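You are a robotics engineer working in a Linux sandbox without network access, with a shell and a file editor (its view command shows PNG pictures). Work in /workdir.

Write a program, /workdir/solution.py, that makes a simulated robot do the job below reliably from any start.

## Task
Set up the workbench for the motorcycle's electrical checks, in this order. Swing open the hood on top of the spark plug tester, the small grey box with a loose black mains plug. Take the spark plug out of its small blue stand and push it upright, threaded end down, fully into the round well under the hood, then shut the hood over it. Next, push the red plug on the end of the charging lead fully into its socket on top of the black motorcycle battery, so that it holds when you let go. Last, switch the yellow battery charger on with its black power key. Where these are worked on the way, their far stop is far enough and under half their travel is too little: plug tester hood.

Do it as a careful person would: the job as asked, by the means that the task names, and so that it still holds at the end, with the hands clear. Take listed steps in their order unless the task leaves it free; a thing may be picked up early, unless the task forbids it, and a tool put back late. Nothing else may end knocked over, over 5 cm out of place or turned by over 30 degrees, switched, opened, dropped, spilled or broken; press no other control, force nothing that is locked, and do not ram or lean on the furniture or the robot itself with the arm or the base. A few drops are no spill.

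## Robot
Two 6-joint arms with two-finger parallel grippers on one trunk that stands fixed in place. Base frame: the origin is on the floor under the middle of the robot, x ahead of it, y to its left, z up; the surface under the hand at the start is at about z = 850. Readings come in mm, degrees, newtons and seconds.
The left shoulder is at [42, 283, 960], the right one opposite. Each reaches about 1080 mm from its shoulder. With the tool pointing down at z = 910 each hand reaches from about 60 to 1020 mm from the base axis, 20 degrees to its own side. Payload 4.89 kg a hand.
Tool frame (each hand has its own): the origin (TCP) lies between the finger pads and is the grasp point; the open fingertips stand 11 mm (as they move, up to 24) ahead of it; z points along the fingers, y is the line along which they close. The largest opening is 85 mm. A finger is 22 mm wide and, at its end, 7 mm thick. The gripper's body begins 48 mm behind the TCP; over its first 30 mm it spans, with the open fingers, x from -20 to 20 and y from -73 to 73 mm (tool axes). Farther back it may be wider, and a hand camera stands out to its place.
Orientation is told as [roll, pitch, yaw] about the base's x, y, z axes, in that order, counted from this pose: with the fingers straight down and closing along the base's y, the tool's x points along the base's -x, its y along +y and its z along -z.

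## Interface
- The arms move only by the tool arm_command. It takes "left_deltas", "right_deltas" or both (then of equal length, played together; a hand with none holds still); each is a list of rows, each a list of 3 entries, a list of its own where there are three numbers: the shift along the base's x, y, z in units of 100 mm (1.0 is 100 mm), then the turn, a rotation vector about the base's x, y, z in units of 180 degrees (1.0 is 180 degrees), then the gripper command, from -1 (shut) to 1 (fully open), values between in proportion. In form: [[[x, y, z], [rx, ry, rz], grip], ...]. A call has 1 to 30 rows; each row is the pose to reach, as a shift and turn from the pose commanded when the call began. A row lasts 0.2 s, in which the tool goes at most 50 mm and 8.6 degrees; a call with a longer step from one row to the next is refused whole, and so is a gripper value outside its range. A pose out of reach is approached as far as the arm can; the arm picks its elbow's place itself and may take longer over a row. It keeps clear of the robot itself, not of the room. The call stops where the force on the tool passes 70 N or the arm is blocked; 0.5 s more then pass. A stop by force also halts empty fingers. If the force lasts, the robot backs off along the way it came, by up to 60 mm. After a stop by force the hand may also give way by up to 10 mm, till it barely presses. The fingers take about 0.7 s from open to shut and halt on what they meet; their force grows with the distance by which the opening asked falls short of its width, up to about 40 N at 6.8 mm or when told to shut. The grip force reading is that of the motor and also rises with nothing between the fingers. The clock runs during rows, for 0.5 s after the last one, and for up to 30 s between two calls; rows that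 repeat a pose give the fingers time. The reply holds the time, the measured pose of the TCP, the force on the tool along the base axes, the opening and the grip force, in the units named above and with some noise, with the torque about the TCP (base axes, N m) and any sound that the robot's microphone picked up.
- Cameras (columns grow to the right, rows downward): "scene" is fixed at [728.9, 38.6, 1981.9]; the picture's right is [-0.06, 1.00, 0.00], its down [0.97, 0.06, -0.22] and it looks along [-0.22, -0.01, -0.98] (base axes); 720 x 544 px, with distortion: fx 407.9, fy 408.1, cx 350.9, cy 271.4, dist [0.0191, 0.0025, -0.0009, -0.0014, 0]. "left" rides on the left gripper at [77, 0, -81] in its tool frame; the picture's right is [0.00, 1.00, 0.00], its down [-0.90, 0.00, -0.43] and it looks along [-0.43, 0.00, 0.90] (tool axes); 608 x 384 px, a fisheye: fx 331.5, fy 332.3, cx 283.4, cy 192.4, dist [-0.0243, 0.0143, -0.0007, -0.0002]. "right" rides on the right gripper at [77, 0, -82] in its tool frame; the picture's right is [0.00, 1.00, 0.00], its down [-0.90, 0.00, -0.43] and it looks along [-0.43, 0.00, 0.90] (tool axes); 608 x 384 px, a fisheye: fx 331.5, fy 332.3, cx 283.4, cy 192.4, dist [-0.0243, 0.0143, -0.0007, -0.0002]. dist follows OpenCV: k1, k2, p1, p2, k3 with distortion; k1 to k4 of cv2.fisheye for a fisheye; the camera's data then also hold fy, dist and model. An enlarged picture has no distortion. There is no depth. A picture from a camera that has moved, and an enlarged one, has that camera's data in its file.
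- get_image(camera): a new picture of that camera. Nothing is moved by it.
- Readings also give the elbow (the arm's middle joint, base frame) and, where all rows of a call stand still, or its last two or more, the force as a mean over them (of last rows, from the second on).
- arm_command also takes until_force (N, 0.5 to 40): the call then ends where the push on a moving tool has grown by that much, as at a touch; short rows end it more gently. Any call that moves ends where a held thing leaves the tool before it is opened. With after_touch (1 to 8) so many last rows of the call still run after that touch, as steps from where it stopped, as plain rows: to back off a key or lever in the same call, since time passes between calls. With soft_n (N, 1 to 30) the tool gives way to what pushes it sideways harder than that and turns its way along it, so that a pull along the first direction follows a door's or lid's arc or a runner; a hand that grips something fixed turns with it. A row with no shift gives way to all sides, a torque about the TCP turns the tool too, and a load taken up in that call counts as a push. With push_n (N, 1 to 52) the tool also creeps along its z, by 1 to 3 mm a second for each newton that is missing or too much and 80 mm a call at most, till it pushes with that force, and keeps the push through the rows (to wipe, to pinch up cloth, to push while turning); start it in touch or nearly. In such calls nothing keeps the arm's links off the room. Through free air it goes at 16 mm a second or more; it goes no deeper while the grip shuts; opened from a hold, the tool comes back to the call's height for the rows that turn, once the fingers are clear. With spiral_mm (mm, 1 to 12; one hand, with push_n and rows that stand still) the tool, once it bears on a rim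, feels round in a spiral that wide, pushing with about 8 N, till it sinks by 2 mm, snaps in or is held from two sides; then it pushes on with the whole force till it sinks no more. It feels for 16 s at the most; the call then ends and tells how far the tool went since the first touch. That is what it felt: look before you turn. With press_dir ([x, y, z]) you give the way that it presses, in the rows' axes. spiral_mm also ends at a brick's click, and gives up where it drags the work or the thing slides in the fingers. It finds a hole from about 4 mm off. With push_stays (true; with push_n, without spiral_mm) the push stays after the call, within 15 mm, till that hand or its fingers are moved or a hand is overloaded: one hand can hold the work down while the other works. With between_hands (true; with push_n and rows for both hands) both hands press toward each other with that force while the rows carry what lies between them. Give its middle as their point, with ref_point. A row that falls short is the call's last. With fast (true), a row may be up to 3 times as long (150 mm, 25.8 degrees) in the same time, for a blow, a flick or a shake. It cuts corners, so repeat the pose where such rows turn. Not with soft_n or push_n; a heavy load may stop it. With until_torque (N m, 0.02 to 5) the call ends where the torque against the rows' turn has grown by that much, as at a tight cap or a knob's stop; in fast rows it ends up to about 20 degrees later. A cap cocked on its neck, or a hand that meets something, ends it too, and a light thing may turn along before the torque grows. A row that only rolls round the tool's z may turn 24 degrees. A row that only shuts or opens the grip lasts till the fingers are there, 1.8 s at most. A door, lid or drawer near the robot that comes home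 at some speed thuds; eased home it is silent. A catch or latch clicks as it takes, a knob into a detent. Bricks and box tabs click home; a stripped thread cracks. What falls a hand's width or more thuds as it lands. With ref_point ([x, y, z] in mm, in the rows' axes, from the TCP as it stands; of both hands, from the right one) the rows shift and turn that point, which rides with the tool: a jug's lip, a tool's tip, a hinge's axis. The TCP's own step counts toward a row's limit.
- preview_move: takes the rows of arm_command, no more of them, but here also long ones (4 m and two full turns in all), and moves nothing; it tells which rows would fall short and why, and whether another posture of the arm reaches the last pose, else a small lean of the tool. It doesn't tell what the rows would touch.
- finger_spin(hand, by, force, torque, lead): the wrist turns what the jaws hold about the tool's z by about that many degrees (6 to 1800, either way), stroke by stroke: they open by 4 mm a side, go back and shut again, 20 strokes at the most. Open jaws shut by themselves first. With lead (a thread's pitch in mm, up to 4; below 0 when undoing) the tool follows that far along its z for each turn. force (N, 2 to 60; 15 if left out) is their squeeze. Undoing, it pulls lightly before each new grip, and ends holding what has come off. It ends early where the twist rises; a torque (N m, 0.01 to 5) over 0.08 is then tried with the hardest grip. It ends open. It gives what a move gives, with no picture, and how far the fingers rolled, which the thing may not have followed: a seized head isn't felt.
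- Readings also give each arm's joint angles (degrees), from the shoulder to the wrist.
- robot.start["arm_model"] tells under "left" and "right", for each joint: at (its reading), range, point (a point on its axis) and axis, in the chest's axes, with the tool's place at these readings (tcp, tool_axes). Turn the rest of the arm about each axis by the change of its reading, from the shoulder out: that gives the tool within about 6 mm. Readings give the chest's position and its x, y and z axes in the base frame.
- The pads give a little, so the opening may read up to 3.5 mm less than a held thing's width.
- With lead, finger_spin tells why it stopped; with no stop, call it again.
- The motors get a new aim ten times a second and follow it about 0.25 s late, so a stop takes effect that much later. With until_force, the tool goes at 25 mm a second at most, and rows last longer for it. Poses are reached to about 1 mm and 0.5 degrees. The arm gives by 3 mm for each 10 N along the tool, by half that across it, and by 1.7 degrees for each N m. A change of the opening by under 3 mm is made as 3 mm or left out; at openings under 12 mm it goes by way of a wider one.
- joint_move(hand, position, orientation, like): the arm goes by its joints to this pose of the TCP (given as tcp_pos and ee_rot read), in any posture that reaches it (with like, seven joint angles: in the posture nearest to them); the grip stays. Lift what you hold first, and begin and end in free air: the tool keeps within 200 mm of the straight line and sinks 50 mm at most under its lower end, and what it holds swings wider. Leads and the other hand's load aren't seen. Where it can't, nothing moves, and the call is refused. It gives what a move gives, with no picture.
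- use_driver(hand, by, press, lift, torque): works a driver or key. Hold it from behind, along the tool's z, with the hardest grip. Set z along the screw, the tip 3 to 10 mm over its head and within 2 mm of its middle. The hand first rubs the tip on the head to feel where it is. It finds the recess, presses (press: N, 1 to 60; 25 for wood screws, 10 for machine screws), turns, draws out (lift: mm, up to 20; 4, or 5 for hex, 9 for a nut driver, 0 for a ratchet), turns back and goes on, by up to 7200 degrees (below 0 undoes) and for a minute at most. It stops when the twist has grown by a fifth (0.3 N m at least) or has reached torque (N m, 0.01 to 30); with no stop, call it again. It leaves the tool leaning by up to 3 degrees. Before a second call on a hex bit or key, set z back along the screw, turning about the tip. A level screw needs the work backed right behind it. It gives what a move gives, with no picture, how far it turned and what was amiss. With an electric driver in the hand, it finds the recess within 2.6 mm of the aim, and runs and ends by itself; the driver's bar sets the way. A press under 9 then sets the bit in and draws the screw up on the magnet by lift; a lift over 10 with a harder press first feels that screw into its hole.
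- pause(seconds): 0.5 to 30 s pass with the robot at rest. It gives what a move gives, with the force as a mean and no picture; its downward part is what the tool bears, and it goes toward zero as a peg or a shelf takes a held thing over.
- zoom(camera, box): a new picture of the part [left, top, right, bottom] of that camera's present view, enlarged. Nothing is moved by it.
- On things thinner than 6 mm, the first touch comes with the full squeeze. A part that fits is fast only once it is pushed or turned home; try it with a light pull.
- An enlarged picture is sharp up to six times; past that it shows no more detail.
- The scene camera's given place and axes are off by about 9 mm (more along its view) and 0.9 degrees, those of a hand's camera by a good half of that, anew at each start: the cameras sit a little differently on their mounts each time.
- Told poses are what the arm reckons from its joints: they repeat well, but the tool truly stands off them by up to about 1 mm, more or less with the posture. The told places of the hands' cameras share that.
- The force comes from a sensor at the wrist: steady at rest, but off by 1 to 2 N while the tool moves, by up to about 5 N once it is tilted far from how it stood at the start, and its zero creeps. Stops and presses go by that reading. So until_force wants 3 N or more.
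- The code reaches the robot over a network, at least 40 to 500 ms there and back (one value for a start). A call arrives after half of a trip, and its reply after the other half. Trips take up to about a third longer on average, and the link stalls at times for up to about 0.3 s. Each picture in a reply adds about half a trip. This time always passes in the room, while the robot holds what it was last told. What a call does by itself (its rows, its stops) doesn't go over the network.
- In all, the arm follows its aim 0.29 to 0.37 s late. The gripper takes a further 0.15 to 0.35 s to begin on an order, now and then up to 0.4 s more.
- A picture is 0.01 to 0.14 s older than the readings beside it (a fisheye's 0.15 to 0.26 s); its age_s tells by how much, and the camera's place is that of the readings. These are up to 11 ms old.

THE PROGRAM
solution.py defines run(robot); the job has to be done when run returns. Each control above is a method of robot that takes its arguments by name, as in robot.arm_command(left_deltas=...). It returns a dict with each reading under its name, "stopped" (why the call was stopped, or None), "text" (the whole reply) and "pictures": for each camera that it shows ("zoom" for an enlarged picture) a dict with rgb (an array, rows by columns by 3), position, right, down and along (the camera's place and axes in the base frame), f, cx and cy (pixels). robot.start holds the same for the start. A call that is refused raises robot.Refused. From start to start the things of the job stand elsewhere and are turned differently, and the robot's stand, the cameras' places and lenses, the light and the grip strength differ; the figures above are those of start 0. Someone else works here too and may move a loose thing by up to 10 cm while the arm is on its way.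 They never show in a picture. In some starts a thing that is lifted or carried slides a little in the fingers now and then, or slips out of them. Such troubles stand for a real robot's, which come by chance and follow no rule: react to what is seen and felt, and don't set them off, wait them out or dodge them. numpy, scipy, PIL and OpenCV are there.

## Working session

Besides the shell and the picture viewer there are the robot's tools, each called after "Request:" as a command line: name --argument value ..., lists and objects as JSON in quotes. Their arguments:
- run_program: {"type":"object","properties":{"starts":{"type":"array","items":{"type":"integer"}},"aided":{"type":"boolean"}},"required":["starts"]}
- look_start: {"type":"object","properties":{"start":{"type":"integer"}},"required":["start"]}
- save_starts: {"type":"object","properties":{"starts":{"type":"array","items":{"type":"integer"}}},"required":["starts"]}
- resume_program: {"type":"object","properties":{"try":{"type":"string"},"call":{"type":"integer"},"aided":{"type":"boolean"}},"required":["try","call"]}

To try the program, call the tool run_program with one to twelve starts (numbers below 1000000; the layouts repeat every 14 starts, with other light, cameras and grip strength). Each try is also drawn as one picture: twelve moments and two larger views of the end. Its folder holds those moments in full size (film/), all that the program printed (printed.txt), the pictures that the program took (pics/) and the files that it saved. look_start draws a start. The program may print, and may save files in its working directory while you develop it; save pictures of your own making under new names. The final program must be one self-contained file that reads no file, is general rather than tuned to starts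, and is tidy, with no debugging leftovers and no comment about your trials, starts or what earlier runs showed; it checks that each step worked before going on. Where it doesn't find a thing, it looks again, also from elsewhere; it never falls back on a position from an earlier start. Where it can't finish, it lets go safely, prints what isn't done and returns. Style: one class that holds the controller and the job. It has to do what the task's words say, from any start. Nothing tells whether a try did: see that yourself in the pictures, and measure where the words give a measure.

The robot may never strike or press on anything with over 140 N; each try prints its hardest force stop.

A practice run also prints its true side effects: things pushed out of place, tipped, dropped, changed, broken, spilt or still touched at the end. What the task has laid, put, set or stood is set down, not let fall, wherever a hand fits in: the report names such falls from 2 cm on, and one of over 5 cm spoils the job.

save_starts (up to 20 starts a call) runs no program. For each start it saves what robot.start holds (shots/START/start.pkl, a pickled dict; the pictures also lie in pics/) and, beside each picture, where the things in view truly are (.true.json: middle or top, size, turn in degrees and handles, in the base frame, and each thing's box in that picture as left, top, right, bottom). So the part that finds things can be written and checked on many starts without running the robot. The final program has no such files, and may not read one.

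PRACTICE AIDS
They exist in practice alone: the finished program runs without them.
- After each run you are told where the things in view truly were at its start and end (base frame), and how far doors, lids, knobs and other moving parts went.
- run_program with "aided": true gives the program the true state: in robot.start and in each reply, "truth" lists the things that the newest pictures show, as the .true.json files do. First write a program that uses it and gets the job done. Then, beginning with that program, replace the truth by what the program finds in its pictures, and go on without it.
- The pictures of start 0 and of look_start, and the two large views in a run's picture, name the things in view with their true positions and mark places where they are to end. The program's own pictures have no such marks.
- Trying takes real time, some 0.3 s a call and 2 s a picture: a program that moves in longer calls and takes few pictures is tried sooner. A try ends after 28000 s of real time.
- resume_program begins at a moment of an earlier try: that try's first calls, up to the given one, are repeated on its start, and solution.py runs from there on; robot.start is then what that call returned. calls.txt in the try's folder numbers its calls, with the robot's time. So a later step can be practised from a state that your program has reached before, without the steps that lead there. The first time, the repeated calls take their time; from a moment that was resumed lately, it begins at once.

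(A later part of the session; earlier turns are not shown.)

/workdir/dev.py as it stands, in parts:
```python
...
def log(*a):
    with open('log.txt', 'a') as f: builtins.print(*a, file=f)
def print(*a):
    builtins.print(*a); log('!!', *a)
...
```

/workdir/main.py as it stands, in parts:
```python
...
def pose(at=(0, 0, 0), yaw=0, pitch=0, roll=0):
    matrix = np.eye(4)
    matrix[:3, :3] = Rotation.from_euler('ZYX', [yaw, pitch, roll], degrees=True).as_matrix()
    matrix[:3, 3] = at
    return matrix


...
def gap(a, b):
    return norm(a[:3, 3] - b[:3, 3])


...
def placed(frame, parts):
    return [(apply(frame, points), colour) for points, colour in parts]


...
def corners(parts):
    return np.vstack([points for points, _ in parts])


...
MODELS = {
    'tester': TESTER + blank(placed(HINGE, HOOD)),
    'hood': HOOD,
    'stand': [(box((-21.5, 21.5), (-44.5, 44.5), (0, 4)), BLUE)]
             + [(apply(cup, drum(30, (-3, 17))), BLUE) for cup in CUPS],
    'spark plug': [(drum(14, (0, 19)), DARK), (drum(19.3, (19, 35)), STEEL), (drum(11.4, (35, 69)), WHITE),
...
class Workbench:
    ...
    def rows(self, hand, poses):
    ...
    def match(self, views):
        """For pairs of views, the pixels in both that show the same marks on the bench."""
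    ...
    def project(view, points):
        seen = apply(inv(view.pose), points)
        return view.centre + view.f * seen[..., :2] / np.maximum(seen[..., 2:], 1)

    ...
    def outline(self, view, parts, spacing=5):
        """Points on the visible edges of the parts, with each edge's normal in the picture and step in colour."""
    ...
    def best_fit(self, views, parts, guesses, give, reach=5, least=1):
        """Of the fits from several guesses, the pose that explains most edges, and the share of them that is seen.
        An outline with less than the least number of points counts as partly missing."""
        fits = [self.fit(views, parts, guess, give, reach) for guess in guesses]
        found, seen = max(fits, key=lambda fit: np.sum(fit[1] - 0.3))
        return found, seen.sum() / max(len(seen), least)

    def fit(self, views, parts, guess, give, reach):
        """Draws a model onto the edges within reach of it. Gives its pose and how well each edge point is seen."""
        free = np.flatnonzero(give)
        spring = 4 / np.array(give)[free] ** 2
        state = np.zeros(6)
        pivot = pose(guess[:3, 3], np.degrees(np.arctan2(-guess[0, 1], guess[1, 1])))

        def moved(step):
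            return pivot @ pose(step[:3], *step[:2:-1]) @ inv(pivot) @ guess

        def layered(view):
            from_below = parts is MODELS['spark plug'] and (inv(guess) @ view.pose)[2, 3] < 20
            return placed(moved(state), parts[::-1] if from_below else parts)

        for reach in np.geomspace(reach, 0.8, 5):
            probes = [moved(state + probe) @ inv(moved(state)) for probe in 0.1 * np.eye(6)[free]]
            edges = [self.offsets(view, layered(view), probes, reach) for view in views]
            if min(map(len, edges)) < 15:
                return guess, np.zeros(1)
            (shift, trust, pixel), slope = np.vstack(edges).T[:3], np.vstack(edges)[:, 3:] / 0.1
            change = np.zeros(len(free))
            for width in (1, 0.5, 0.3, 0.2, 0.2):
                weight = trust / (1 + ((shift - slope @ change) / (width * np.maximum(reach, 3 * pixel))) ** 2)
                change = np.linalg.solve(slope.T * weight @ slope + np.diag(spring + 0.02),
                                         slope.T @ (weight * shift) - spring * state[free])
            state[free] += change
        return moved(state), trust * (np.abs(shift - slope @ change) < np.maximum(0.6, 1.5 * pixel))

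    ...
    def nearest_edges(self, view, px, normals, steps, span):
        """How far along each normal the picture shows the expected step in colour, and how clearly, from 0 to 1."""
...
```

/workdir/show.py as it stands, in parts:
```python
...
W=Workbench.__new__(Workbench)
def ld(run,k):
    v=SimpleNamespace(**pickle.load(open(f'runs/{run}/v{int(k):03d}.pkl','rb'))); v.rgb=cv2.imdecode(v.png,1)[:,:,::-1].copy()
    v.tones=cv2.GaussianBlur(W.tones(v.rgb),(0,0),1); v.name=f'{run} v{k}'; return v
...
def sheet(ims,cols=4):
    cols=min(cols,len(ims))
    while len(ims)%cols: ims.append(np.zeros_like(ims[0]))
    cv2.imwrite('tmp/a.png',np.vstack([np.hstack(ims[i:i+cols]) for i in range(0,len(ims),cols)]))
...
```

```bash
cd /workdir; cat dev.py; cat mk.sh lg.sh show.py; sed -n 55,104p runs/025_start42/log.txt
```

```text
# ---------------------------------------------------------------- development harness
import pickle, time, builtins, traceback
np.set_printoptions(precision=1, suppress=True, linewidth=200)
TRUE = {'tester': 'plug tester well', 'stand': 'spark plug stand', 'battery': 'motorcycle battery', 'charger': 'battery charger',
        'spark plug': 'spark plug', 'charging plug': 'charging plug'}
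MID = {'spark plug': 41, 'charging plug': 15}
def log(*a):
    with open('log.txt', 'a') as f: builtins.print(*a, file=f)
def print(*a):
    builtins.print(*a); log('!!', *a)
class Spy:
    def __init__(s, robot):
        s.r = robot; s.start = robot.start; s.Refused = robot.Refused; s.T = {}; s.n = 0; s.note(robot.start); s.rgb = None
    def note(s, r):
        for t in r.get('truth', []): s.T[t['name']] = t
    def __getattr__(s, name):
        def call(**k):
            r = getattr(s.r, name)(**k); s.n += 1; s.note(r)
            if name == 'preview_move' and 'fall short' in r['text']: log(f'   #{s.n} preview', r['text'][:230].replace('\n', ' '))
            if name == 'zoom': s.rgb = r['pictures']['zoom']['rgb']
            if name == 'arm_command':
                h = 'left' if 'left_deltas' in k else 'right'
                heard = [l for l in r['text'].split('\n') if l.startswith('heard')]
                if r['stopped'] or heard or 'push_n' in k or 'out of reach' in r['text']:
                    log(f'   #{s.n}', h[0], np.array(r[h + '_tcp_pos']), np.array(r[h + '_ee_rot']), 'F', np.array(r[h + '_contact_force']), 'w', r[h + '_grip_width'],
                        'PUSH' * ('push_n' in k), (r['stopped'] or '').replace('the force on the tool changed by as much as was asked', 'touch')[:70], *heard,
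                        *[l[:200] for l in r['text'].split('\n') if 'out of reach' in l])
            return r
        return call
class Dev(Workbench):
    def __init__(s, robot):
        s.k = 0; s.fits = []; super().__init__(Spy(robot))
    def zoom(s, camera, region):
        v = super().zoom(camera, region); s.k += 1; v.k = s.k; v.camera = camera; s.lastview = v; v.call = s.robot.n
        v.png = cv2.imencode('.png', s.robot.rgb[:, :, ::-1])[1]; v.fits = []; v.T = dict(s.robot.T); s.flush(); s.pending = v
        return v
    def flush(s):
        v = getattr(s, 'pending', None)
        if v: pickle.dump({k: x for k, x in vars(v).items() if k not in ('tones', 'grey')}, open(f'v{v.k:03d}.pkl', 'wb'))
        s.pending = None
    def fit(s, views, parts, guess, give, reach):
        r = super().fit(views, parts, guess, give, reach); views[-1].fits.append((parts, guess, give, reach, r[0], r[1].mean())); return r
    def best_fit(s, views, parts, guesses, give, reach=5, least=1):
        r = super().best_fit(views, parts, guesses, give, reach, least); s.best = (parts, guesses[0], give, reach, *r)
        for v in views: v.best = s.best
        return r
    def measure(s, hand, name, guess):
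        try: return super().measure(hand, name, guess)
        finally:
            v = s.lastview; v.what = name; f = s.best
            log(f'  v{v.k} #{v.call} measure {name} q{f[5]:.2f}', f[4][:3, 3], angles(f[4]), f'tilt {np.degrees(np.arccos(min(f[4][2, 2], 1))):.0f}', s.err(name, f[4]), s.robot.T.get(name, {}).get('yaw'))
    def err(s, name, found):
        t = s.robot.T.get(TRUE.get(name))
        if not t or found is None: return ''
        c = np.array(t.get('centre', t.get('top')), float)
        e = apply(found, [0, 0, MID.get(name, 0)]) - c
        return f"err {e if name in MID else e[:2]}" + (f" tilt {t.get('tilt')}" if name in MID else '')
    def examine(s, camera, name, guess, *a, **k):
        r = super().examine(camera, name, guess, *a, **k); v = s.lastview; v.what = name; f = s.best
        log(f'  v{v.k} #{v.call} check {camera[0]} {name} q{f[5]:.2f}', 'NO' * int(r[1] <= 0.45), f[4][:3, 3], angles(f[4]), s.err(name, f[4])); return r
    def spot(s, camera, name, *a, **k):
        k0 = s.k; t = time.time(); r = super().spot(camera, name, *a, **k); log(f' v{k0 + 1} spot {camera[0]} {name} {time.time() - t:.1f}s', r is not None); return r
    def measure_hold(s):
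        h = s.load.hold; super().measure_hold(); v = s.lastview; v.what = 'hold ' + v.what; l = s.load
        log(f'     hold', [int(f[5] * 100) for f in v.fits], (inv(h) @ l.hold)[:3, 3], 'before', s.err(l.plug.name, s.at(l.hand) @ h))
    def hood_angle(s, hand):
        try: r = None; r = super().hood_angle(hand); return r
        finally:
            v = s.lastview; v.what = 'hood'; log(f'     hood', r and round(r, 1), s.robot.T.get('plug tester hood', {}).get('now'))
    def calibrate(s, hand):
        m = s.mount[hand]
        try: super().calibrate(hand)
        finally:
            d = s.mount[hand] @ inv(m); log('calib', hand, d[:3, 3], angles(d), [round(float(f[5]), 2) for f in s.firstfits()])
    def firstfits(s): return getattr(s, 'stillfits', [])
    def match(s, views):
        s.stillfits = views[0].fits; r = super().match(views); log('  matches', len(r), sum(len(m[2]) for m in r)); return r
    def display_lit(s, hand):
        r = super().display_lit(hand); s.lastview.what = 'lcd'; log(f'  v{s.k} lit', r); return r
    def choose(s, hand, options, opening, target):
        r = super().choose(hand, options, opening, target); log('  choose', hand, r[:3, 3], angles(r), 'clear', round(s.clearance(hand, [r], opening, target), 1)); return r
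    def attempt(s, what, step):
        log(f'== #{s.robot.n} {what}'); return super().attempt(what, step)
def run(robot):
    d = Dev(robot)
    try: d.run()
    except Exception: log(traceback.format_exc()); raise
    finally: d.flush()
#!/bin/bash
cat main.py dev.py "$@" > solution.py && python -c "import solution"
#!/bin/bash
for r in "$@"; do echo "--- $r"; grep 'DROP\|RESULT\|measure\|choose\|!!\|hold \[\|PUSH\|Error\|EXC\|  #' runs/$r/log.txt | sed 's/stopped in row.*hand): //; s/; the commanded pose[^h]*//; s/  */ /g; s/charging plug/red/; s/spark plug/spk/; s/hold \[.*\] \[/hold [/' | cut -c1-130 | head -${N:-60}; done
import sys,pickle,cv2,numpy as np
from types import SimpleNamespace
import main
from main import *
W=Workbench.__new__(Workbench)
def ld(run,k):
    v=SimpleNamespace(**pickle.load(open(f'runs/{run}/v{int(k):03d}.pkl','rb'))); v.rgb=cv2.imdecode(v.png,1)[:,:,::-1].copy()
    v.tones=cv2.GaussianBlur(W.tones(v.rgb),(0,0),1); v.name=f'{run} v{k}'; return v
def draw(v,fits=None,size=500):
    im=np.clip(255*(v.rgb/255)**.65,0,255).astype(np.uint8)[:,:,::-1].copy()
    fits=[v.best] if fits is None and hasattr(v,'best') else sorted(v.fits if fits is None else fits,key=lambda f:-f[5])
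    for f,c in list(zip(fits,[(0,255,0),(0,0,255)]))[::-1]:
        for p in W.project(v,W.outline(v,placed(f[4],f[0]))[0]): cv2.circle(im,(int(p[0]*16),int(p[1]*16)),16,c,-1,cv2.LINE_AA,4)
    s=size/max(im.shape); im=cv2.resize(im,None,fx=s,fy=s,interpolation=cv2.INTER_AREA)
    im=cv2.copyMakeBorder(im,0,size-im.shape[0],0,size-im.shape[1],cv2.BORDER_CONSTANT)
    cv2.putText(im,v.name+' '+' '.join(f'{f[5]:.2f}' for f in fits[:4]),(4,14),0,.45,(255,255,0),1); return im
def sheet(ims,cols=4):
    cols=min(cols,len(ims))
    while len(ims)%cols: ims.append(np.zeros_like(ims[0]))
    cv2.imwrite('tmp/a.png',np.vstack([np.hstack(ims[i:i+cols]) for i in range(0,len(ims),cols)]))
if __name__=='__main__':
    ims=[]
    for a in sys.argv[1:]:
        if '_' in a: run=a
        else: ims.append(draw(ld(run,a),size=450))
    sheet(ims)
  v51 #187 check r hood q0.99  [438.3 -50.  912. ] [-0.1 -0.1  0. ] 
     hood -0.1 0.0
== #187 push the charging plug into the battery
  v53 #195 check l battery q0.96  [682.9 156.1 850. ] [-85.3   0.    0. ] err [0.9 1.1]
 v52 spot l battery 5.8s True
  v54 #197 check l charging plug q0.10 NO [682.8 156.1 973.6] [99.   0.  -0.1] err [-67.2 121.1 123.6] tilt 0
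  v56 #203 check l charging plug q0.91  [750.6  36.4 852.2] [-1.2 -0.8  0.1] err [0.4 1.4 2.2] tilt 0
 v55 spot l charging plug 7.7s True
  v58 #209 measure charging plug q0.84 [750.8  36.5 850.9] [-1.3  0.   0. ] tilt 0 err [0.8 1.5 0.9] tilt 0 -90.0
   #210 preview left hand would fall short: row 9, 10, 11, 12 (row 9: joint 3 at its end (1 is at the shoulder); short by 12.0 mm and 6.0 degrees; no clear posture reaches the last pose from here; it does with the tool turned by [-1.0, -30.0, 0.0
   #211 preview left hand would fall short: row 9, 10, 11 (row 9: joint 3 at its end (1 is at the shoulder); short by 21.0 mm and 15.0 degrees; no clear posture reaches the last pose from here)
   #212 preview left hand would fall short: row 8, 9, 10 (row 8: joint 3 at its end (1 is at the shoulder); short by 33.0 mm and 9.0 degrees; no clear posture reaches the last pose from here; it does with the tool turned by [5.0, -28.0, -11.0] de
  choose left [740.   26.1 886.9] [ 43.7 -50.   -0. ] clear 24.1
  v59 #219 check l charging plug q0.91  [751.8  36.8 850.9] [-5.8  0.  -0. ] err [1.8 1.8 0.9] tilt 0
  choose left [ 672.2  145.7 1038.4] [ 44.  -50.1  -0.5] clear 3.5
  v60 #229 check l charging plug q0.94  [ 629.5  160.4 1012.4] [-2.4  0.3 -0.4] err [1.5 2.5 0.4] tilt 0
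     hold [94, 94, 94, 37, 26, 16] [-0.   0.1 -0.4] before err [1.5 2.3 0.8] tilt 0
  v61 #231 check l battery q0.36 NO [684.7 155.2 850. ] [-85.2   0.    0. ] err [2.7 0.2]
!! Could not push the charging plug into the battery: the battery is no longer where it was
  v63 #237 check l battery q0.97  [683.  156.2 850. ] [-85.3   0.    0. ] err [1.  1.2]
 v62 spot l battery 7.7s True
  choose left [ 667.7  156.  1038.7] [ -0.  -50.6  -0.3] clear 3.6
  v64 #244 check l charging plug q0.96  [ 648.3  196.3 1012.1] [-46.7   0.3  -0. ] err [2.4 1.2 0.1] tilt 1
     hold [95, 95, 95, 46, 21, 15] [ 0.1 -0.1 -0. ] before err [2.3 1.4 0.1] tilt 1
  v65 #246 check l battery q0.44 NO [684.4 155.9 850. ] [-85.9   0.    0. ] err [2.4 0.9]
!! Could not push the charging plug into the battery: the battery is no longer where it was
  v67 #252 check l battery q0.97  [682.9 156.1 850. ] [-85.4   0.    0. ] err [0.9 1.1]
 v66 spot l battery 8.3s True
  choose left [ 667.5  156.  1038.6] [  0.1 -50.8  -0.4] clear 3.6
  v68 #259 check l charging plug q0.95  [ 648.5  196.3 1012. ] [-47.1  -0.1   0. ] err [2.5 1.3 0. ] tilt 1
     hold [94, 94, 94, 42, 23, 17] [0.1 0.  0. ] before err [ 2.3  1.3 -0. ] tilt 1
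  v69 #261 check l battery q0.52  [684.5 155.8 850. ] [-85.7   0.    0. ] err [2.5 0.8]
  v70 #264 check l battery q0.50  [684.  156.3 850. ] [-85.2   0.    0. ] err [2.  1.3]
   #266 l [ 668.3  156.2 1024. ] [ -0.5 -50.9  -0.2] F [ 1.9  0.  -0.6] w 23.1  stopped in row 10 (left hand): touch; the commanded pose now lies on t
   #267 l [ 667.9  156.1 1014.3] [ -0.8 -52.6   0.2] F [ 4.8  1.9 30.1] w 23.1 PUSH  heard: snap
  v71 #272 check l battery q0.63  [684.6 156.9 850. ] [-85.2   0.    0. ] err [2.6 1.9]
  v72 #279 check l battery q0.55  [682.4 156.  850. ] [-85.3   0.    0. ] err [0.4 1. ]
  v73 #281 check l charging plug q0.75  [682.4 156.1 979.6] [-46.3  -0.2  -0.1] err [0.4 1.2 1.6] tilt 0
== #281 switch the charger on
  v75 #287 check l charger q0.93  [960.6 151.5 850. ] [0.1 0.  0. ] err [0.6 1.5]
 v74 spot l charger 6.3s True
  v76 #291 check l charger q0.99  [959.9 151.5 850. ] [-0.  0.  0.] err [-0.1  1.5]
  v77 lit False
  choose left [937.5 109.5 952.3] [  0. -20.   0.] clear 74.1
  v78 #299 check l charger q0.92  [960.  151.4 850. ] [0. 0. 0.] err [-0.   1.4]
   #302 l [937.2 109.5 950.9] [  0.  -20.2   0. ] F [1.5 0.  2. ] w 0.0  stopped in row 19 (left hand): touch; the commanded pose now lies on t heard: click
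  v79 #307 check l charger q0.99  [960.3 151.9 850. ] [-0.  0.  0.] err [0.3 1.9]
  v80 lit True
== #309 let go and take the hands away
!! The workbench is set up.
```

```bash
cd /workdir; python show.py 025_start42 53 61 65 69 70 71 72 73
```

```text
(no output)
```

View /workdir/tmp/a.png

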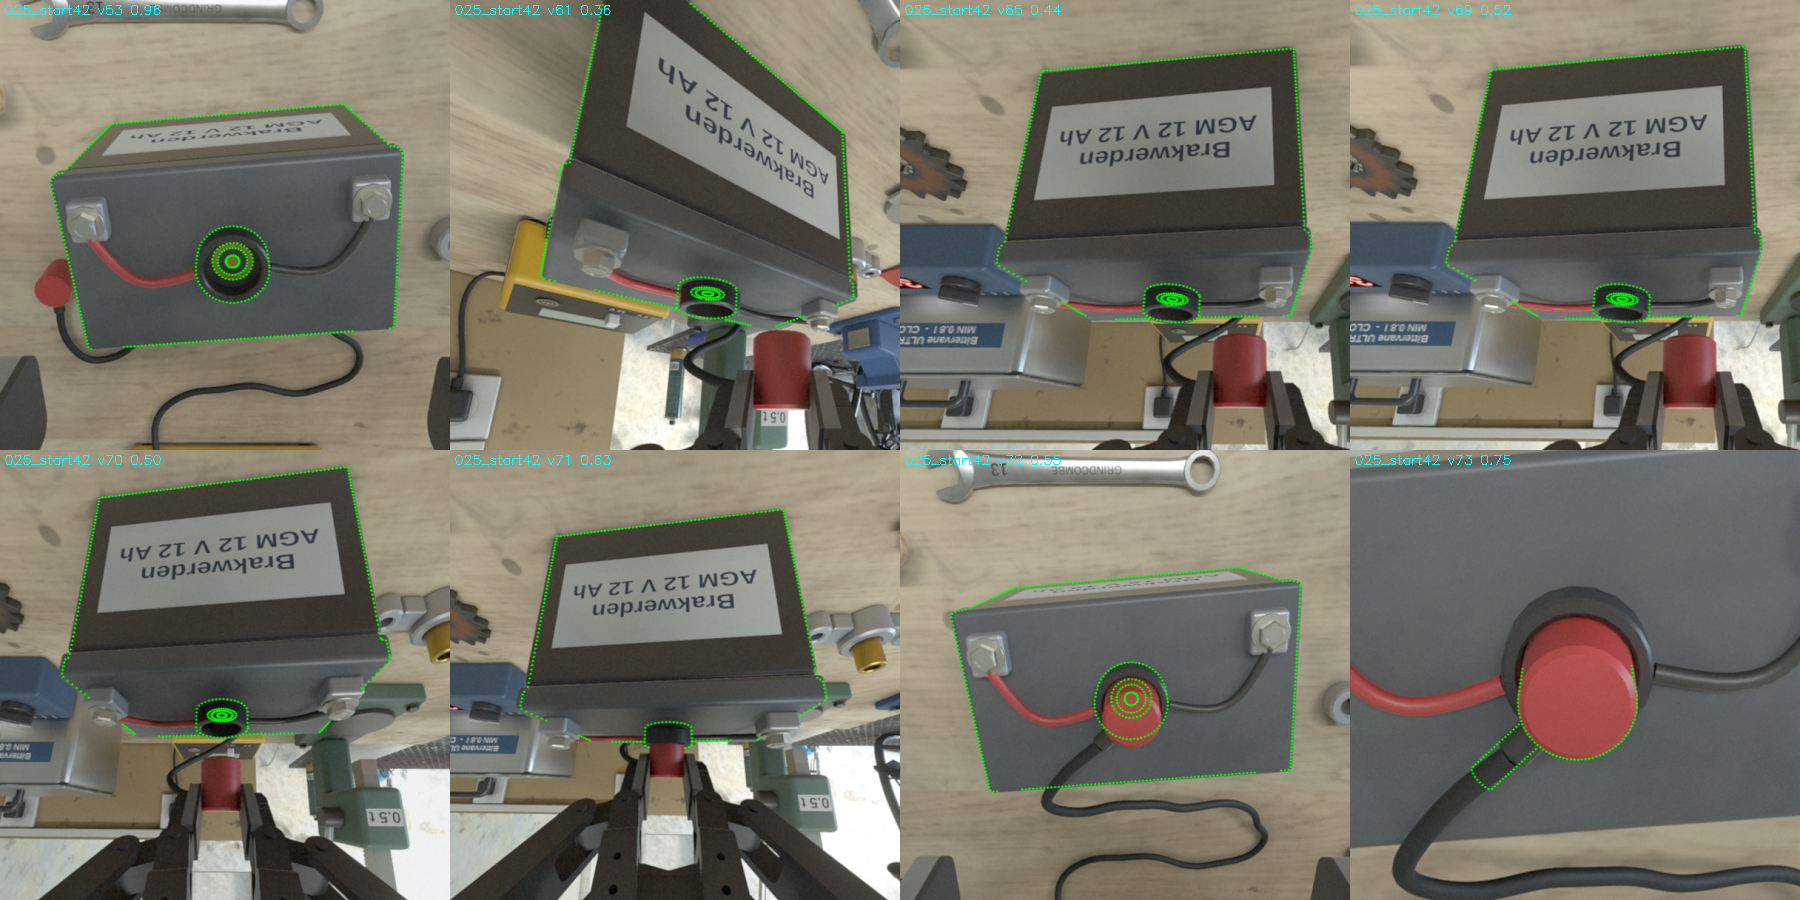

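```bash
cd /workdir; ls; ls runs | tr '\n' ' '; ls shots | tr '\n' ' '; cat t13.py; nproc
```

```text
aided.py
base.py
cal.py
cal2.py
cal3.py
calall.py
design.py
dev.py
dump.py
e1.py
e2.py
e3.py
e4.py
e5.py
ed.py
ex1.py
ex2.py
ex3.py
ex4.py
ex5.py
ex6.py
exdrop.py
exfault.py
exfault2.py
exfault3.py
exreach.py
lg.sh
look.py
main.py
main_v1.py
main_v2.py
mk.sh
models.py
mont.py
mounts.pkl
mounts0.pkl
pics
runs
shots
show.py
solution.py
start0
t1.py
t10.py
t11.py
t12.py
t13.py
t14.py
t2.py
t3.py
t4.py
t5.py
t6.py
t7.py
t8.py
t9.py
tmp
tri.py
tri2.py
vis.py
x0.npy
002_start0 003_start0 004_start0 005_start0 006_start0 007_start0 008_start2 008_start8 009_start2 010_start1 010_start2 010_start3 011_start10 011_start11 011_start12 011_start13 011_start4 011_start5 011_start6 011_start7 011_start9 012_start3 013_start0 014_start0 014_start5 016_start1 017_start14 017_start15 017_start16 017_start17 017_start18 017_start19 017_start20 017_start21 018_start1 019_start16 019_start21 019_start28 019_start29 019_start31 020_start21 020_start28 020_start29 021_start29 021_start32 021_start35 022_start22 022_start23 022_start24 022_start25 022_start26 022_start27 023_start22 023_start23 023_start24 023_start25 023_start26 023_start27 024_start30 024_start33 024_start34 024_start36 024_start37 024_start38 025_start42 025_start43 025_start44 025_start45 025_start46 025_start47 025_start48 0 1 10 11 12 13 14 15 16 17 18 19 2 3 4 5 6 7 8 9 # offline: measure() on saved view pairs
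import re,glob
from show import *
class V(Workbench):
    def at(s,h): return np.eye(4)
    def travel(s,*a,**k): pass
    def view(s,*a,**k): return s.vs.pop(0)
    def best_fit(s,*a,**k):
        s.last=super().best_fit(*a,**k); s.give=a[3]; return s.last
X=V.__new__(V)
for f in sorted(glob.glob('runs/02[0-2]_*/log.txt')):
    run=f.split('/')[1]; seen=set()
    for l in open(f):
        m=re.match(r'\s+v(\d+) #\d+ measure (spark plug|charging plug) q(\S+) .*tilt (\d+) err',l)
        if m and int(m[4])>8:
            k=int(m[1]); name=m[2]; v=ld(run,k); t=v.T[name]; c=tuple(t['centre'])
            if c in seen: continue
            seen.add(c); X.vs=[ld(run,k-1),v]; g=v.fits[0][1]
            r=X.measure('left',name,g); f_,q=X.last
            print(run,k,name[:5],'ok' if r is not None else 'NO',f'{q:.2f}',np.round(centre(f_,MODELS[name])-c,1),'tilt',round(np.degrees(np.arccos(f_[2,2]))),t['tilt'],{SLIDING:'flat',FREE:'free',UPRIGHT:'up'}[X.give])
2
```

```bash
cd /workdir; cat > t15.py <<'E'
# offline: battery model without the socket's insides
import re,glob
from show import *
B=MODELS['battery']; B2=B[:3]+B[6:]
import sys
for f in sorted(glob.glob('runs/02[245]_*/log.txt')):
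    run=f.split('/')[1]; out=[]
    for l in open(f):
        m=re.match(r'\s+v(\d+) #\d+ check (\w) battery q(\S+)',l)
        if m:
            v=ld(run,m[1]); t=v.T.get('motorcycle battery')
            if not v.fits: continue
            p,g,give,reach,fo,q=v.best
            f2,q2=W.best_fit([v],B2,[g],give,reach,80)
            out.append(f'{m[2]}{q:.2f}>{q2:.2f}/{gap(fo,f2):.1f}')
    print(run,*out)
E
python t15.py
```

```text
022_start22 s0.95>0.93/0.1
022_start23 s0.80>0.73/0.1
022_start24 s0.80>0.75/0.6
022_start25 s0.84>0.86/2.0
022_start26 s0.93>0.90/0.8
022_start27 s0.85>0.80/0.6
024_start30 s0.90>0.89/0.5 l0.81>0.56/0.4 l0.73>0.57/0.2 l0.68>0.55/0.2 l0.75>0.61/0.2 l0.81>0.56/0.2
024_start33 s0.82>0.77/0.4 l0.96>0.95/0.1 l0.92>0.94/0.0 l0.94>0.91/0.1 l0.98>0.97/0.0 l0.95>0.96/0.0 l0.96>0.95/0.1 l0.94>0.93/0.1 l0.91>0.93/0.0 l0.95>0.94/0.1 l0.93>0.93/0.0 l0.71>0.91/0.0
024_start34 s0.93>0.91/0.1 l0.96>0.95/0.0 l0.72>0.83/0.0 l0.80>0.88/0.0 l0.93>0.91/0.1 l0.71>0.84/0.0 l0.87>0.95/0.0 l0.94>0.92/0.1 l0.79>0.94/0.0 l0.82>0.88/0.0 l0.88>0.88/0.0 l0.53>0.70/0.0
024_start36 s0.86>0.83/0.2 l0.95>0.93/0.0 l0.96>0.96/0.0 l0.96>0.95/0.0 l0.71>0.89/0.0 l0.78>0.91/0.0 l0.79>0.83/0.0 l0.97>0.96/0.0 l0.78>0.91/0.0 l0.83>0.89/0.0 l0.85>0.85/0.0 l0.70>0.90/0.0
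024_start37 s0.86>0.82/12.2 l0.93>0.91/0.0 l0.72>0.88/0.0 l0.76>0.83/0.0 l0.96>0.95/0.0 l0.71>0.87/0.0 l0.83>0.89/0.0 l0.95>0.93/0.0 l0.73>0.87/0.0 l0.81>0.85/0.0 l0.86>0.86/0.0 l0.70>0.90/0.0
024_start38 s0.93>0.91/0.1 l0.96>0.94/0.2 l0.93>0.95/0.1 l0.96>0.81/0.3 l0.94>0.91/0.2 l0.94>0.82/0.2 l0.94>0.83/0.2 l0.51>0.66/0.1 l0.35>0.36/0.2 l0.91>0.86/0.2 l0.54>0.62/0.1 l0.65>0.72/0.1
025_start42 s0.95>0.95/1.2 l0.96>0.95/0.0 l0.36>0.45/0.0 l0.97>0.95/0.1 l0.44>0.56/0.0 l0.97>0.95/0.0 l0.52>0.65/0.0 l0.50>0.66/0.0 l0.63>0.63/0.0 l0.55>0.70/0.0
025_start43 s0.77>0.65/12.1 l0.93>0.83/0.2 l0.84>0.90/0.2 l0.87>0.83/0.1 l0.93>0.93/0.0 l0.62>0.78/0.0
025_start44 s0.90>0.85/0.7 l0.87>0.83/0.3 l0.52>0.55/0.2 l0.54>0.46/1.6 l0.49>0.49/0.0 l0.71>0.89/0.0
025_start45 s0.92>0.90/0.4 l0.94>0.83/0.2 l0.84>0.84/0.1 l0.89>0.80/0.2 l0.79>0.79/0.0 l0.61>0.78/0.0
025_start46 s0.83>0.89/3.5 l0.94>0.94/0.1 l0.53>0.61/0.0 l0.55>0.62/0.1 l0.55>0.55/0.0 l0.54>0.69/0.0
025_start47 s0.82>0.86/4.7 l0.98>0.96/0.1 l0.93>0.94/0.0 l0.93>0.92/0.1 l0.91>0.91/0.0 l0.67>0.87/0.0
025_start48 s0.79>0.81/0.9 l0.84>0.80/0.1 l0.73>0.81/0.0 l0.68>0.67/0.3 l0.64>0.64/0.0 l0.68>0.81/0.0
```

```bash
cd /workdir; grep -h 'check l battery' runs/024_start30/log.txt runs/025_start44/log.txt runs/025_start46/log.txt runs/024_start38/log.txt runs/025_start48/log.txt | cut -c1-50; cat >> show.py <<'E'
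def seenmap(v,parts,f,size=450):
    im=np.clip(255*(v.rgb/255)**.65,0,255).astype(np.uint8)[:,:,::-1].copy()
    P=placed(f,parts); pts,nor,steps=W.outline(v,P); px=W.project(v,pts); pixel=norm(pts-v.pose[:3,3],axis=1)/v.f
    sh,tr=W.nearest_edges(v,px,nor,steps,np.ceil(max(.8/pixel.mean(),2.5))); ok=np.abs(sh*pixel)<np.maximum(.6,1.5*pixel)
    for p,t,o in zip(px,tr,ok): cv2.circle(im,(int(p[0]*16),int(p[1]*16)),28,(0,255,0) if t>.5 and o else (255,0,255) if t>.5 else (0,0,255),-1,cv2.LINE_AA,4)
    s=size/max(im.shape); im=cv2.resize(im,None,fx=s,fy=s,interpolation=cv2.INTER_AREA)
    im=cv2.copyMakeBorder(im,0,size-im.shape[0],0,size-im.shape[1],cv2.BORDER_CONSTANT)
    cv2.putText(im,v.name+f' {np.mean(tr*ok):.2f}',(4,14),0,.45,(255,255,0),1); return im
E
cat > t16.py <<'E'
import re,glob
from show import *
ims=[]
for run,n in (('024_start30',2),('025_start44',3),('025_start46',2),('024_start38',9),('025_start48',3)):
    ks=[int(m[1]) for l in open(f'runs/{run}/log.txt') for m in [re.match(r'\s+v(\d+) #\d+ check l battery q(\S+)',l)] if m]
    ks={'024_start30':ks[:2],'025_start44':ks[:3],'025_start46':ks[1:2],'024_start38':ks[7:8],'025_start48':ks[:1]}[run]
    for k in ks:
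        v=ld(run,k); ims.append(seenmap(v,MODELS['battery'],v.best[4]))
sheet(ims)
E
python t16.py
```

```text
  v77 #304 check l battery q0.81  [689.9  87.  850
  v83 #328 check l battery q0.73  [690.   86.9 850
  v89 #352 check l battery q0.68  [689.9  87.1 850
  v95 #376 check l battery q0.75  [689.8  86.7 850
  v101 #400 check l battery q0.81  [689.8  86.6 85
  v53 #196 check l battery q0.87  [689.2  86.8 850
  v61 #232 check l battery q0.52  [689.3  86.1 850
  v62 #235 check l battery q0.54  [689.8  86.1 850
  v63 #245 check l battery q0.49  [688.5  85.6 850
  v64 #252 check l battery q0.71  [689.1  86.4 850
  v53 #194 check l battery q0.94  [705.1 159.8 850
  v61 #227 check l battery q0.53  [706.1 160.4 850
  v62 #230 check l battery q0.55  [705.  161.1 850
  v63 #240 check l battery q0.55  [705.2 161.3 850
  v64 #247 check l battery q0.54  [704.6 159.8 850
  v76 #314 check l battery q0.96  [678.5 226.6 850
  v84 #348 check l battery q0.93  [679.  226.7 850
  v85 #351 check l battery q0.96  [678.7 226.6 850
  v87 #362 check l battery q0.94  [678.5 226.7 850
  v94 #390 check l battery q0.94  [678.7 226.8 850
  v101 #418 check l battery q0.94  [678.7 226.7 85
  v109 #453 check l battery q0.51  [676.1 226.9 85
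  v110 #456 check l battery q0.35 NO [676.8 227.3 
  v112 #462 check l battery q0.91  [676.5 226.9 85
  v114 #470 check l battery q0.54  [678.1 225.8 85
  v115 #473 check l battery q0.65  [677.4 226.4 85
  v53 #194 check l battery q0.84  [697.2 157.8 850
  v61 #227 check l battery q0.73  [697.9 158.3 850
  v62 #230 check l battery q0.68  [697. 158. 850.]
  v63 #241 check l battery q0.64  [697.  158.5 850
  v64 #248 check l battery q0.68  [697.  157.6 850
```

View /workdir/tmp/a.png

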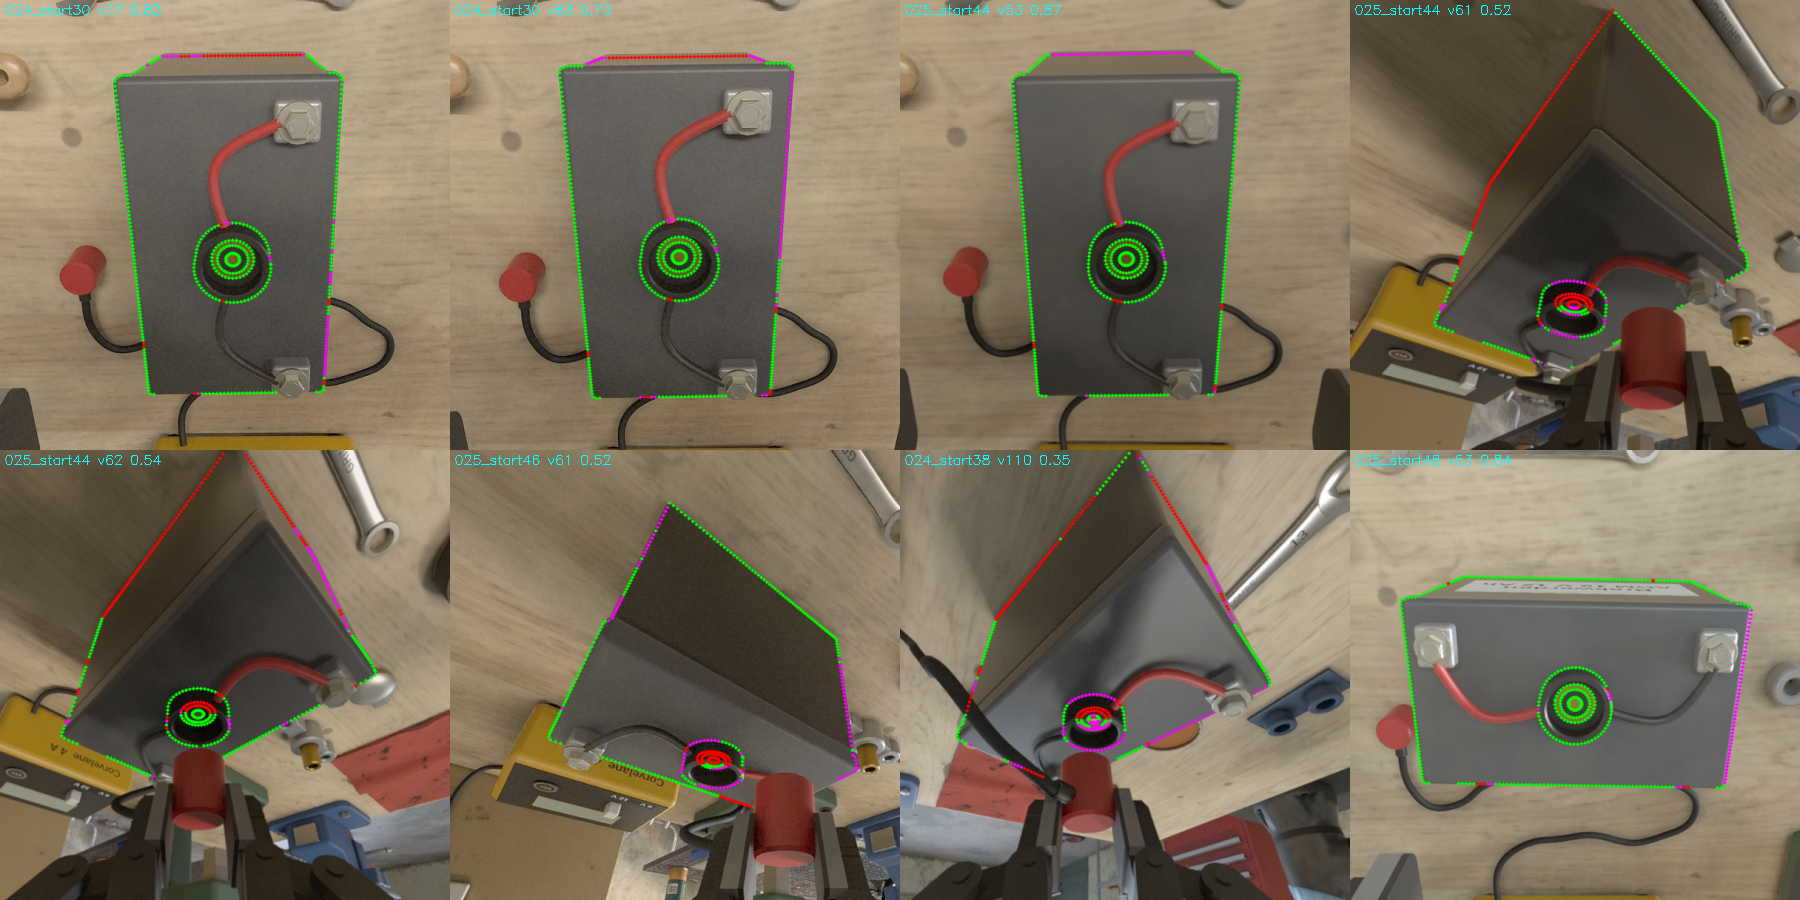

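```bash
cd /workdir; cp main.py main_v3.py; cat > t17.py <<'E'
# offline: size-dependent finest reach
import re,glob,sys,inspect,textwrap
from show import *
import main
src=textwrap.dedent(inspect.getsource(Workbench.fit)).replace('np.geomspace(reach, 0.8, 5)','np.geomspace(reach, max(0.8, norm(np.ptp(corners(parts), axis=0)) / K), 5)').replace('np.maximum(0.6, 1.5 * pixel)','np.maximum(0.75 * reach, 1.5 * pixel)')
ns=dict(vars(main)); exec(src,ns)
class V(Workbench): fit=ns['fit']
X=V.__new__(V); rng=np.random.default_rng(0)
TR={'battery':'motorcycle battery','tester':'plug tester well','charger':'battery charger'}
name=sys.argv[1]; rows=[]
for f in sorted(glob.glob('runs/02[45]_*/log.txt')):
    run=f.split('/')[1]; n=0
    for l in open(f):
        m=re.match(r'\s+v(\d+) #\d+ check [lr] '+name+r' q(\S+)',l)
        if m:
            n+=1
            if name=='tester' and n%3: continue
            v=ld(run,m[1]); t=v.T.get(TR[name]); c=np.array(t.get('centre',t.get('top')))[:2]
            p,g,give,reach,fo,q=v.best; r=[q,*(fo[:2,3]-c)]
            a=rng.uniform(0,7); d=rng.uniform(10,60); wrong=pose([d*np.cos(a),d*np.sin(a),0])@fo@pose(yaw=rng.choice([0,10,-20]))
            fw,qw=W.best_fit([v],p,[wrong],give,reach,80); r.append(qw*(gap(fw,wrong)<6))
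            for K in (150,110):
                ns['K']=K; f2,q2=X.best_fit([v],p,[g],give,reach,80); fw,qw=X.best_fit([v],p,[wrong],give,reach,80); r+=[q2,*(f2[:2,3]-c),qw*(gap(fw,wrong)<6)]
            rows.append(r)
R=np.array(rows).reshape(len(rows),3,4); np.set_printoptions(precision=2,suppress=True)
for i in range(3): print(name,len(R),'q',np.percentile(R[:,i,0],[0,5,25,50]),'err mean',R[:,i,1:3].mean(0),'sd',R[:,i,1:3].std(0),'wrong',np.sort(R[:,i,3])[-4:],'diff',np.abs(R[:,i,1:3]-R[:,0,1:3]).max().round(2))
E
(python t17.py battery; python t17.py charger) & python t17.py tester; wait
```

```text
tester 58 q [0.65 0.76 0.87 0.91] err mean [ 0.27 -0.07] sd [0.55 0.48] wrong [0.14 0.14 0.2  0.25] diff 0.0
tester 58 q [0.79 0.88 0.91 0.94] err mean [ 0.27 -0.09] sd [0.55 0.47] wrong [0.19 0.2  0.23 0.35] diff 0.28
tester 58 q [0.88 0.89 0.92 0.94] err mean [ 0.27 -0.1 ] sd [0.54 0.47] wrong [0.24 0.24 0.24 0.37] diff 0.24
battery 99 q [0.35 0.51 0.69 0.83] err mean [ 0.29 -0.29] sd [0.76 0.63] wrong [0.31 0.32 0.39 0.48] diff 0.0
battery 99 q [0.56 0.63 0.74 0.88] err mean [ 0.29 -0.28] sd [0.74 0.63] wrong [0.34 0.36 0.42 0.52] diff 0.19
battery 99 q [0.56 0.64 0.75 0.88] err mean [ 0.28 -0.27] sd [0.72 0.64] wrong [0.35 0.38 0.43 0.53] diff 0.42
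charger 44 q [0.65 0.72 0.91 0.97] err mean [-0.88 -0.38] sd [0.96 0.86] wrong [0.11 0.15 0.33 0.49] diff 0.0
charger 44 q [0.72 0.9  0.95 0.99] err mean [-0.87 -0.36] sd [0.94 0.85] wrong [0.14 0.17 0.34 0.51] diff 0.21
charger 44 q [0.76 0.92 0.96 0.99] err mean [-0.88 -0.35] sd [0.93 0.85] wrong [0.18 0.22 0.34 0.5 ] diff 0.3
```

```bash
cd /workdir; python - <<'E'
s=open('main.py').read()
old="        for reach in np.geomspace(reach, 0.8, 5):\n"
new="        size = np.median(np.ptp(corners(parts), axis=0))\n        for reach in np.geomspace(reach, max(0.8, size / 100), 5):\n"
assert s.count(old)==1; s=s.replace(old,new)
old="< np.maximum(0.6, 1.5 * pixel))"
assert s.count(old)==1; s=s.replace(old,"< np.maximum(0.75 * reach, 1.5 * pixel))")
open('main.py','w').write(s)
E
./mk.sh
```

```text
(no output)
```

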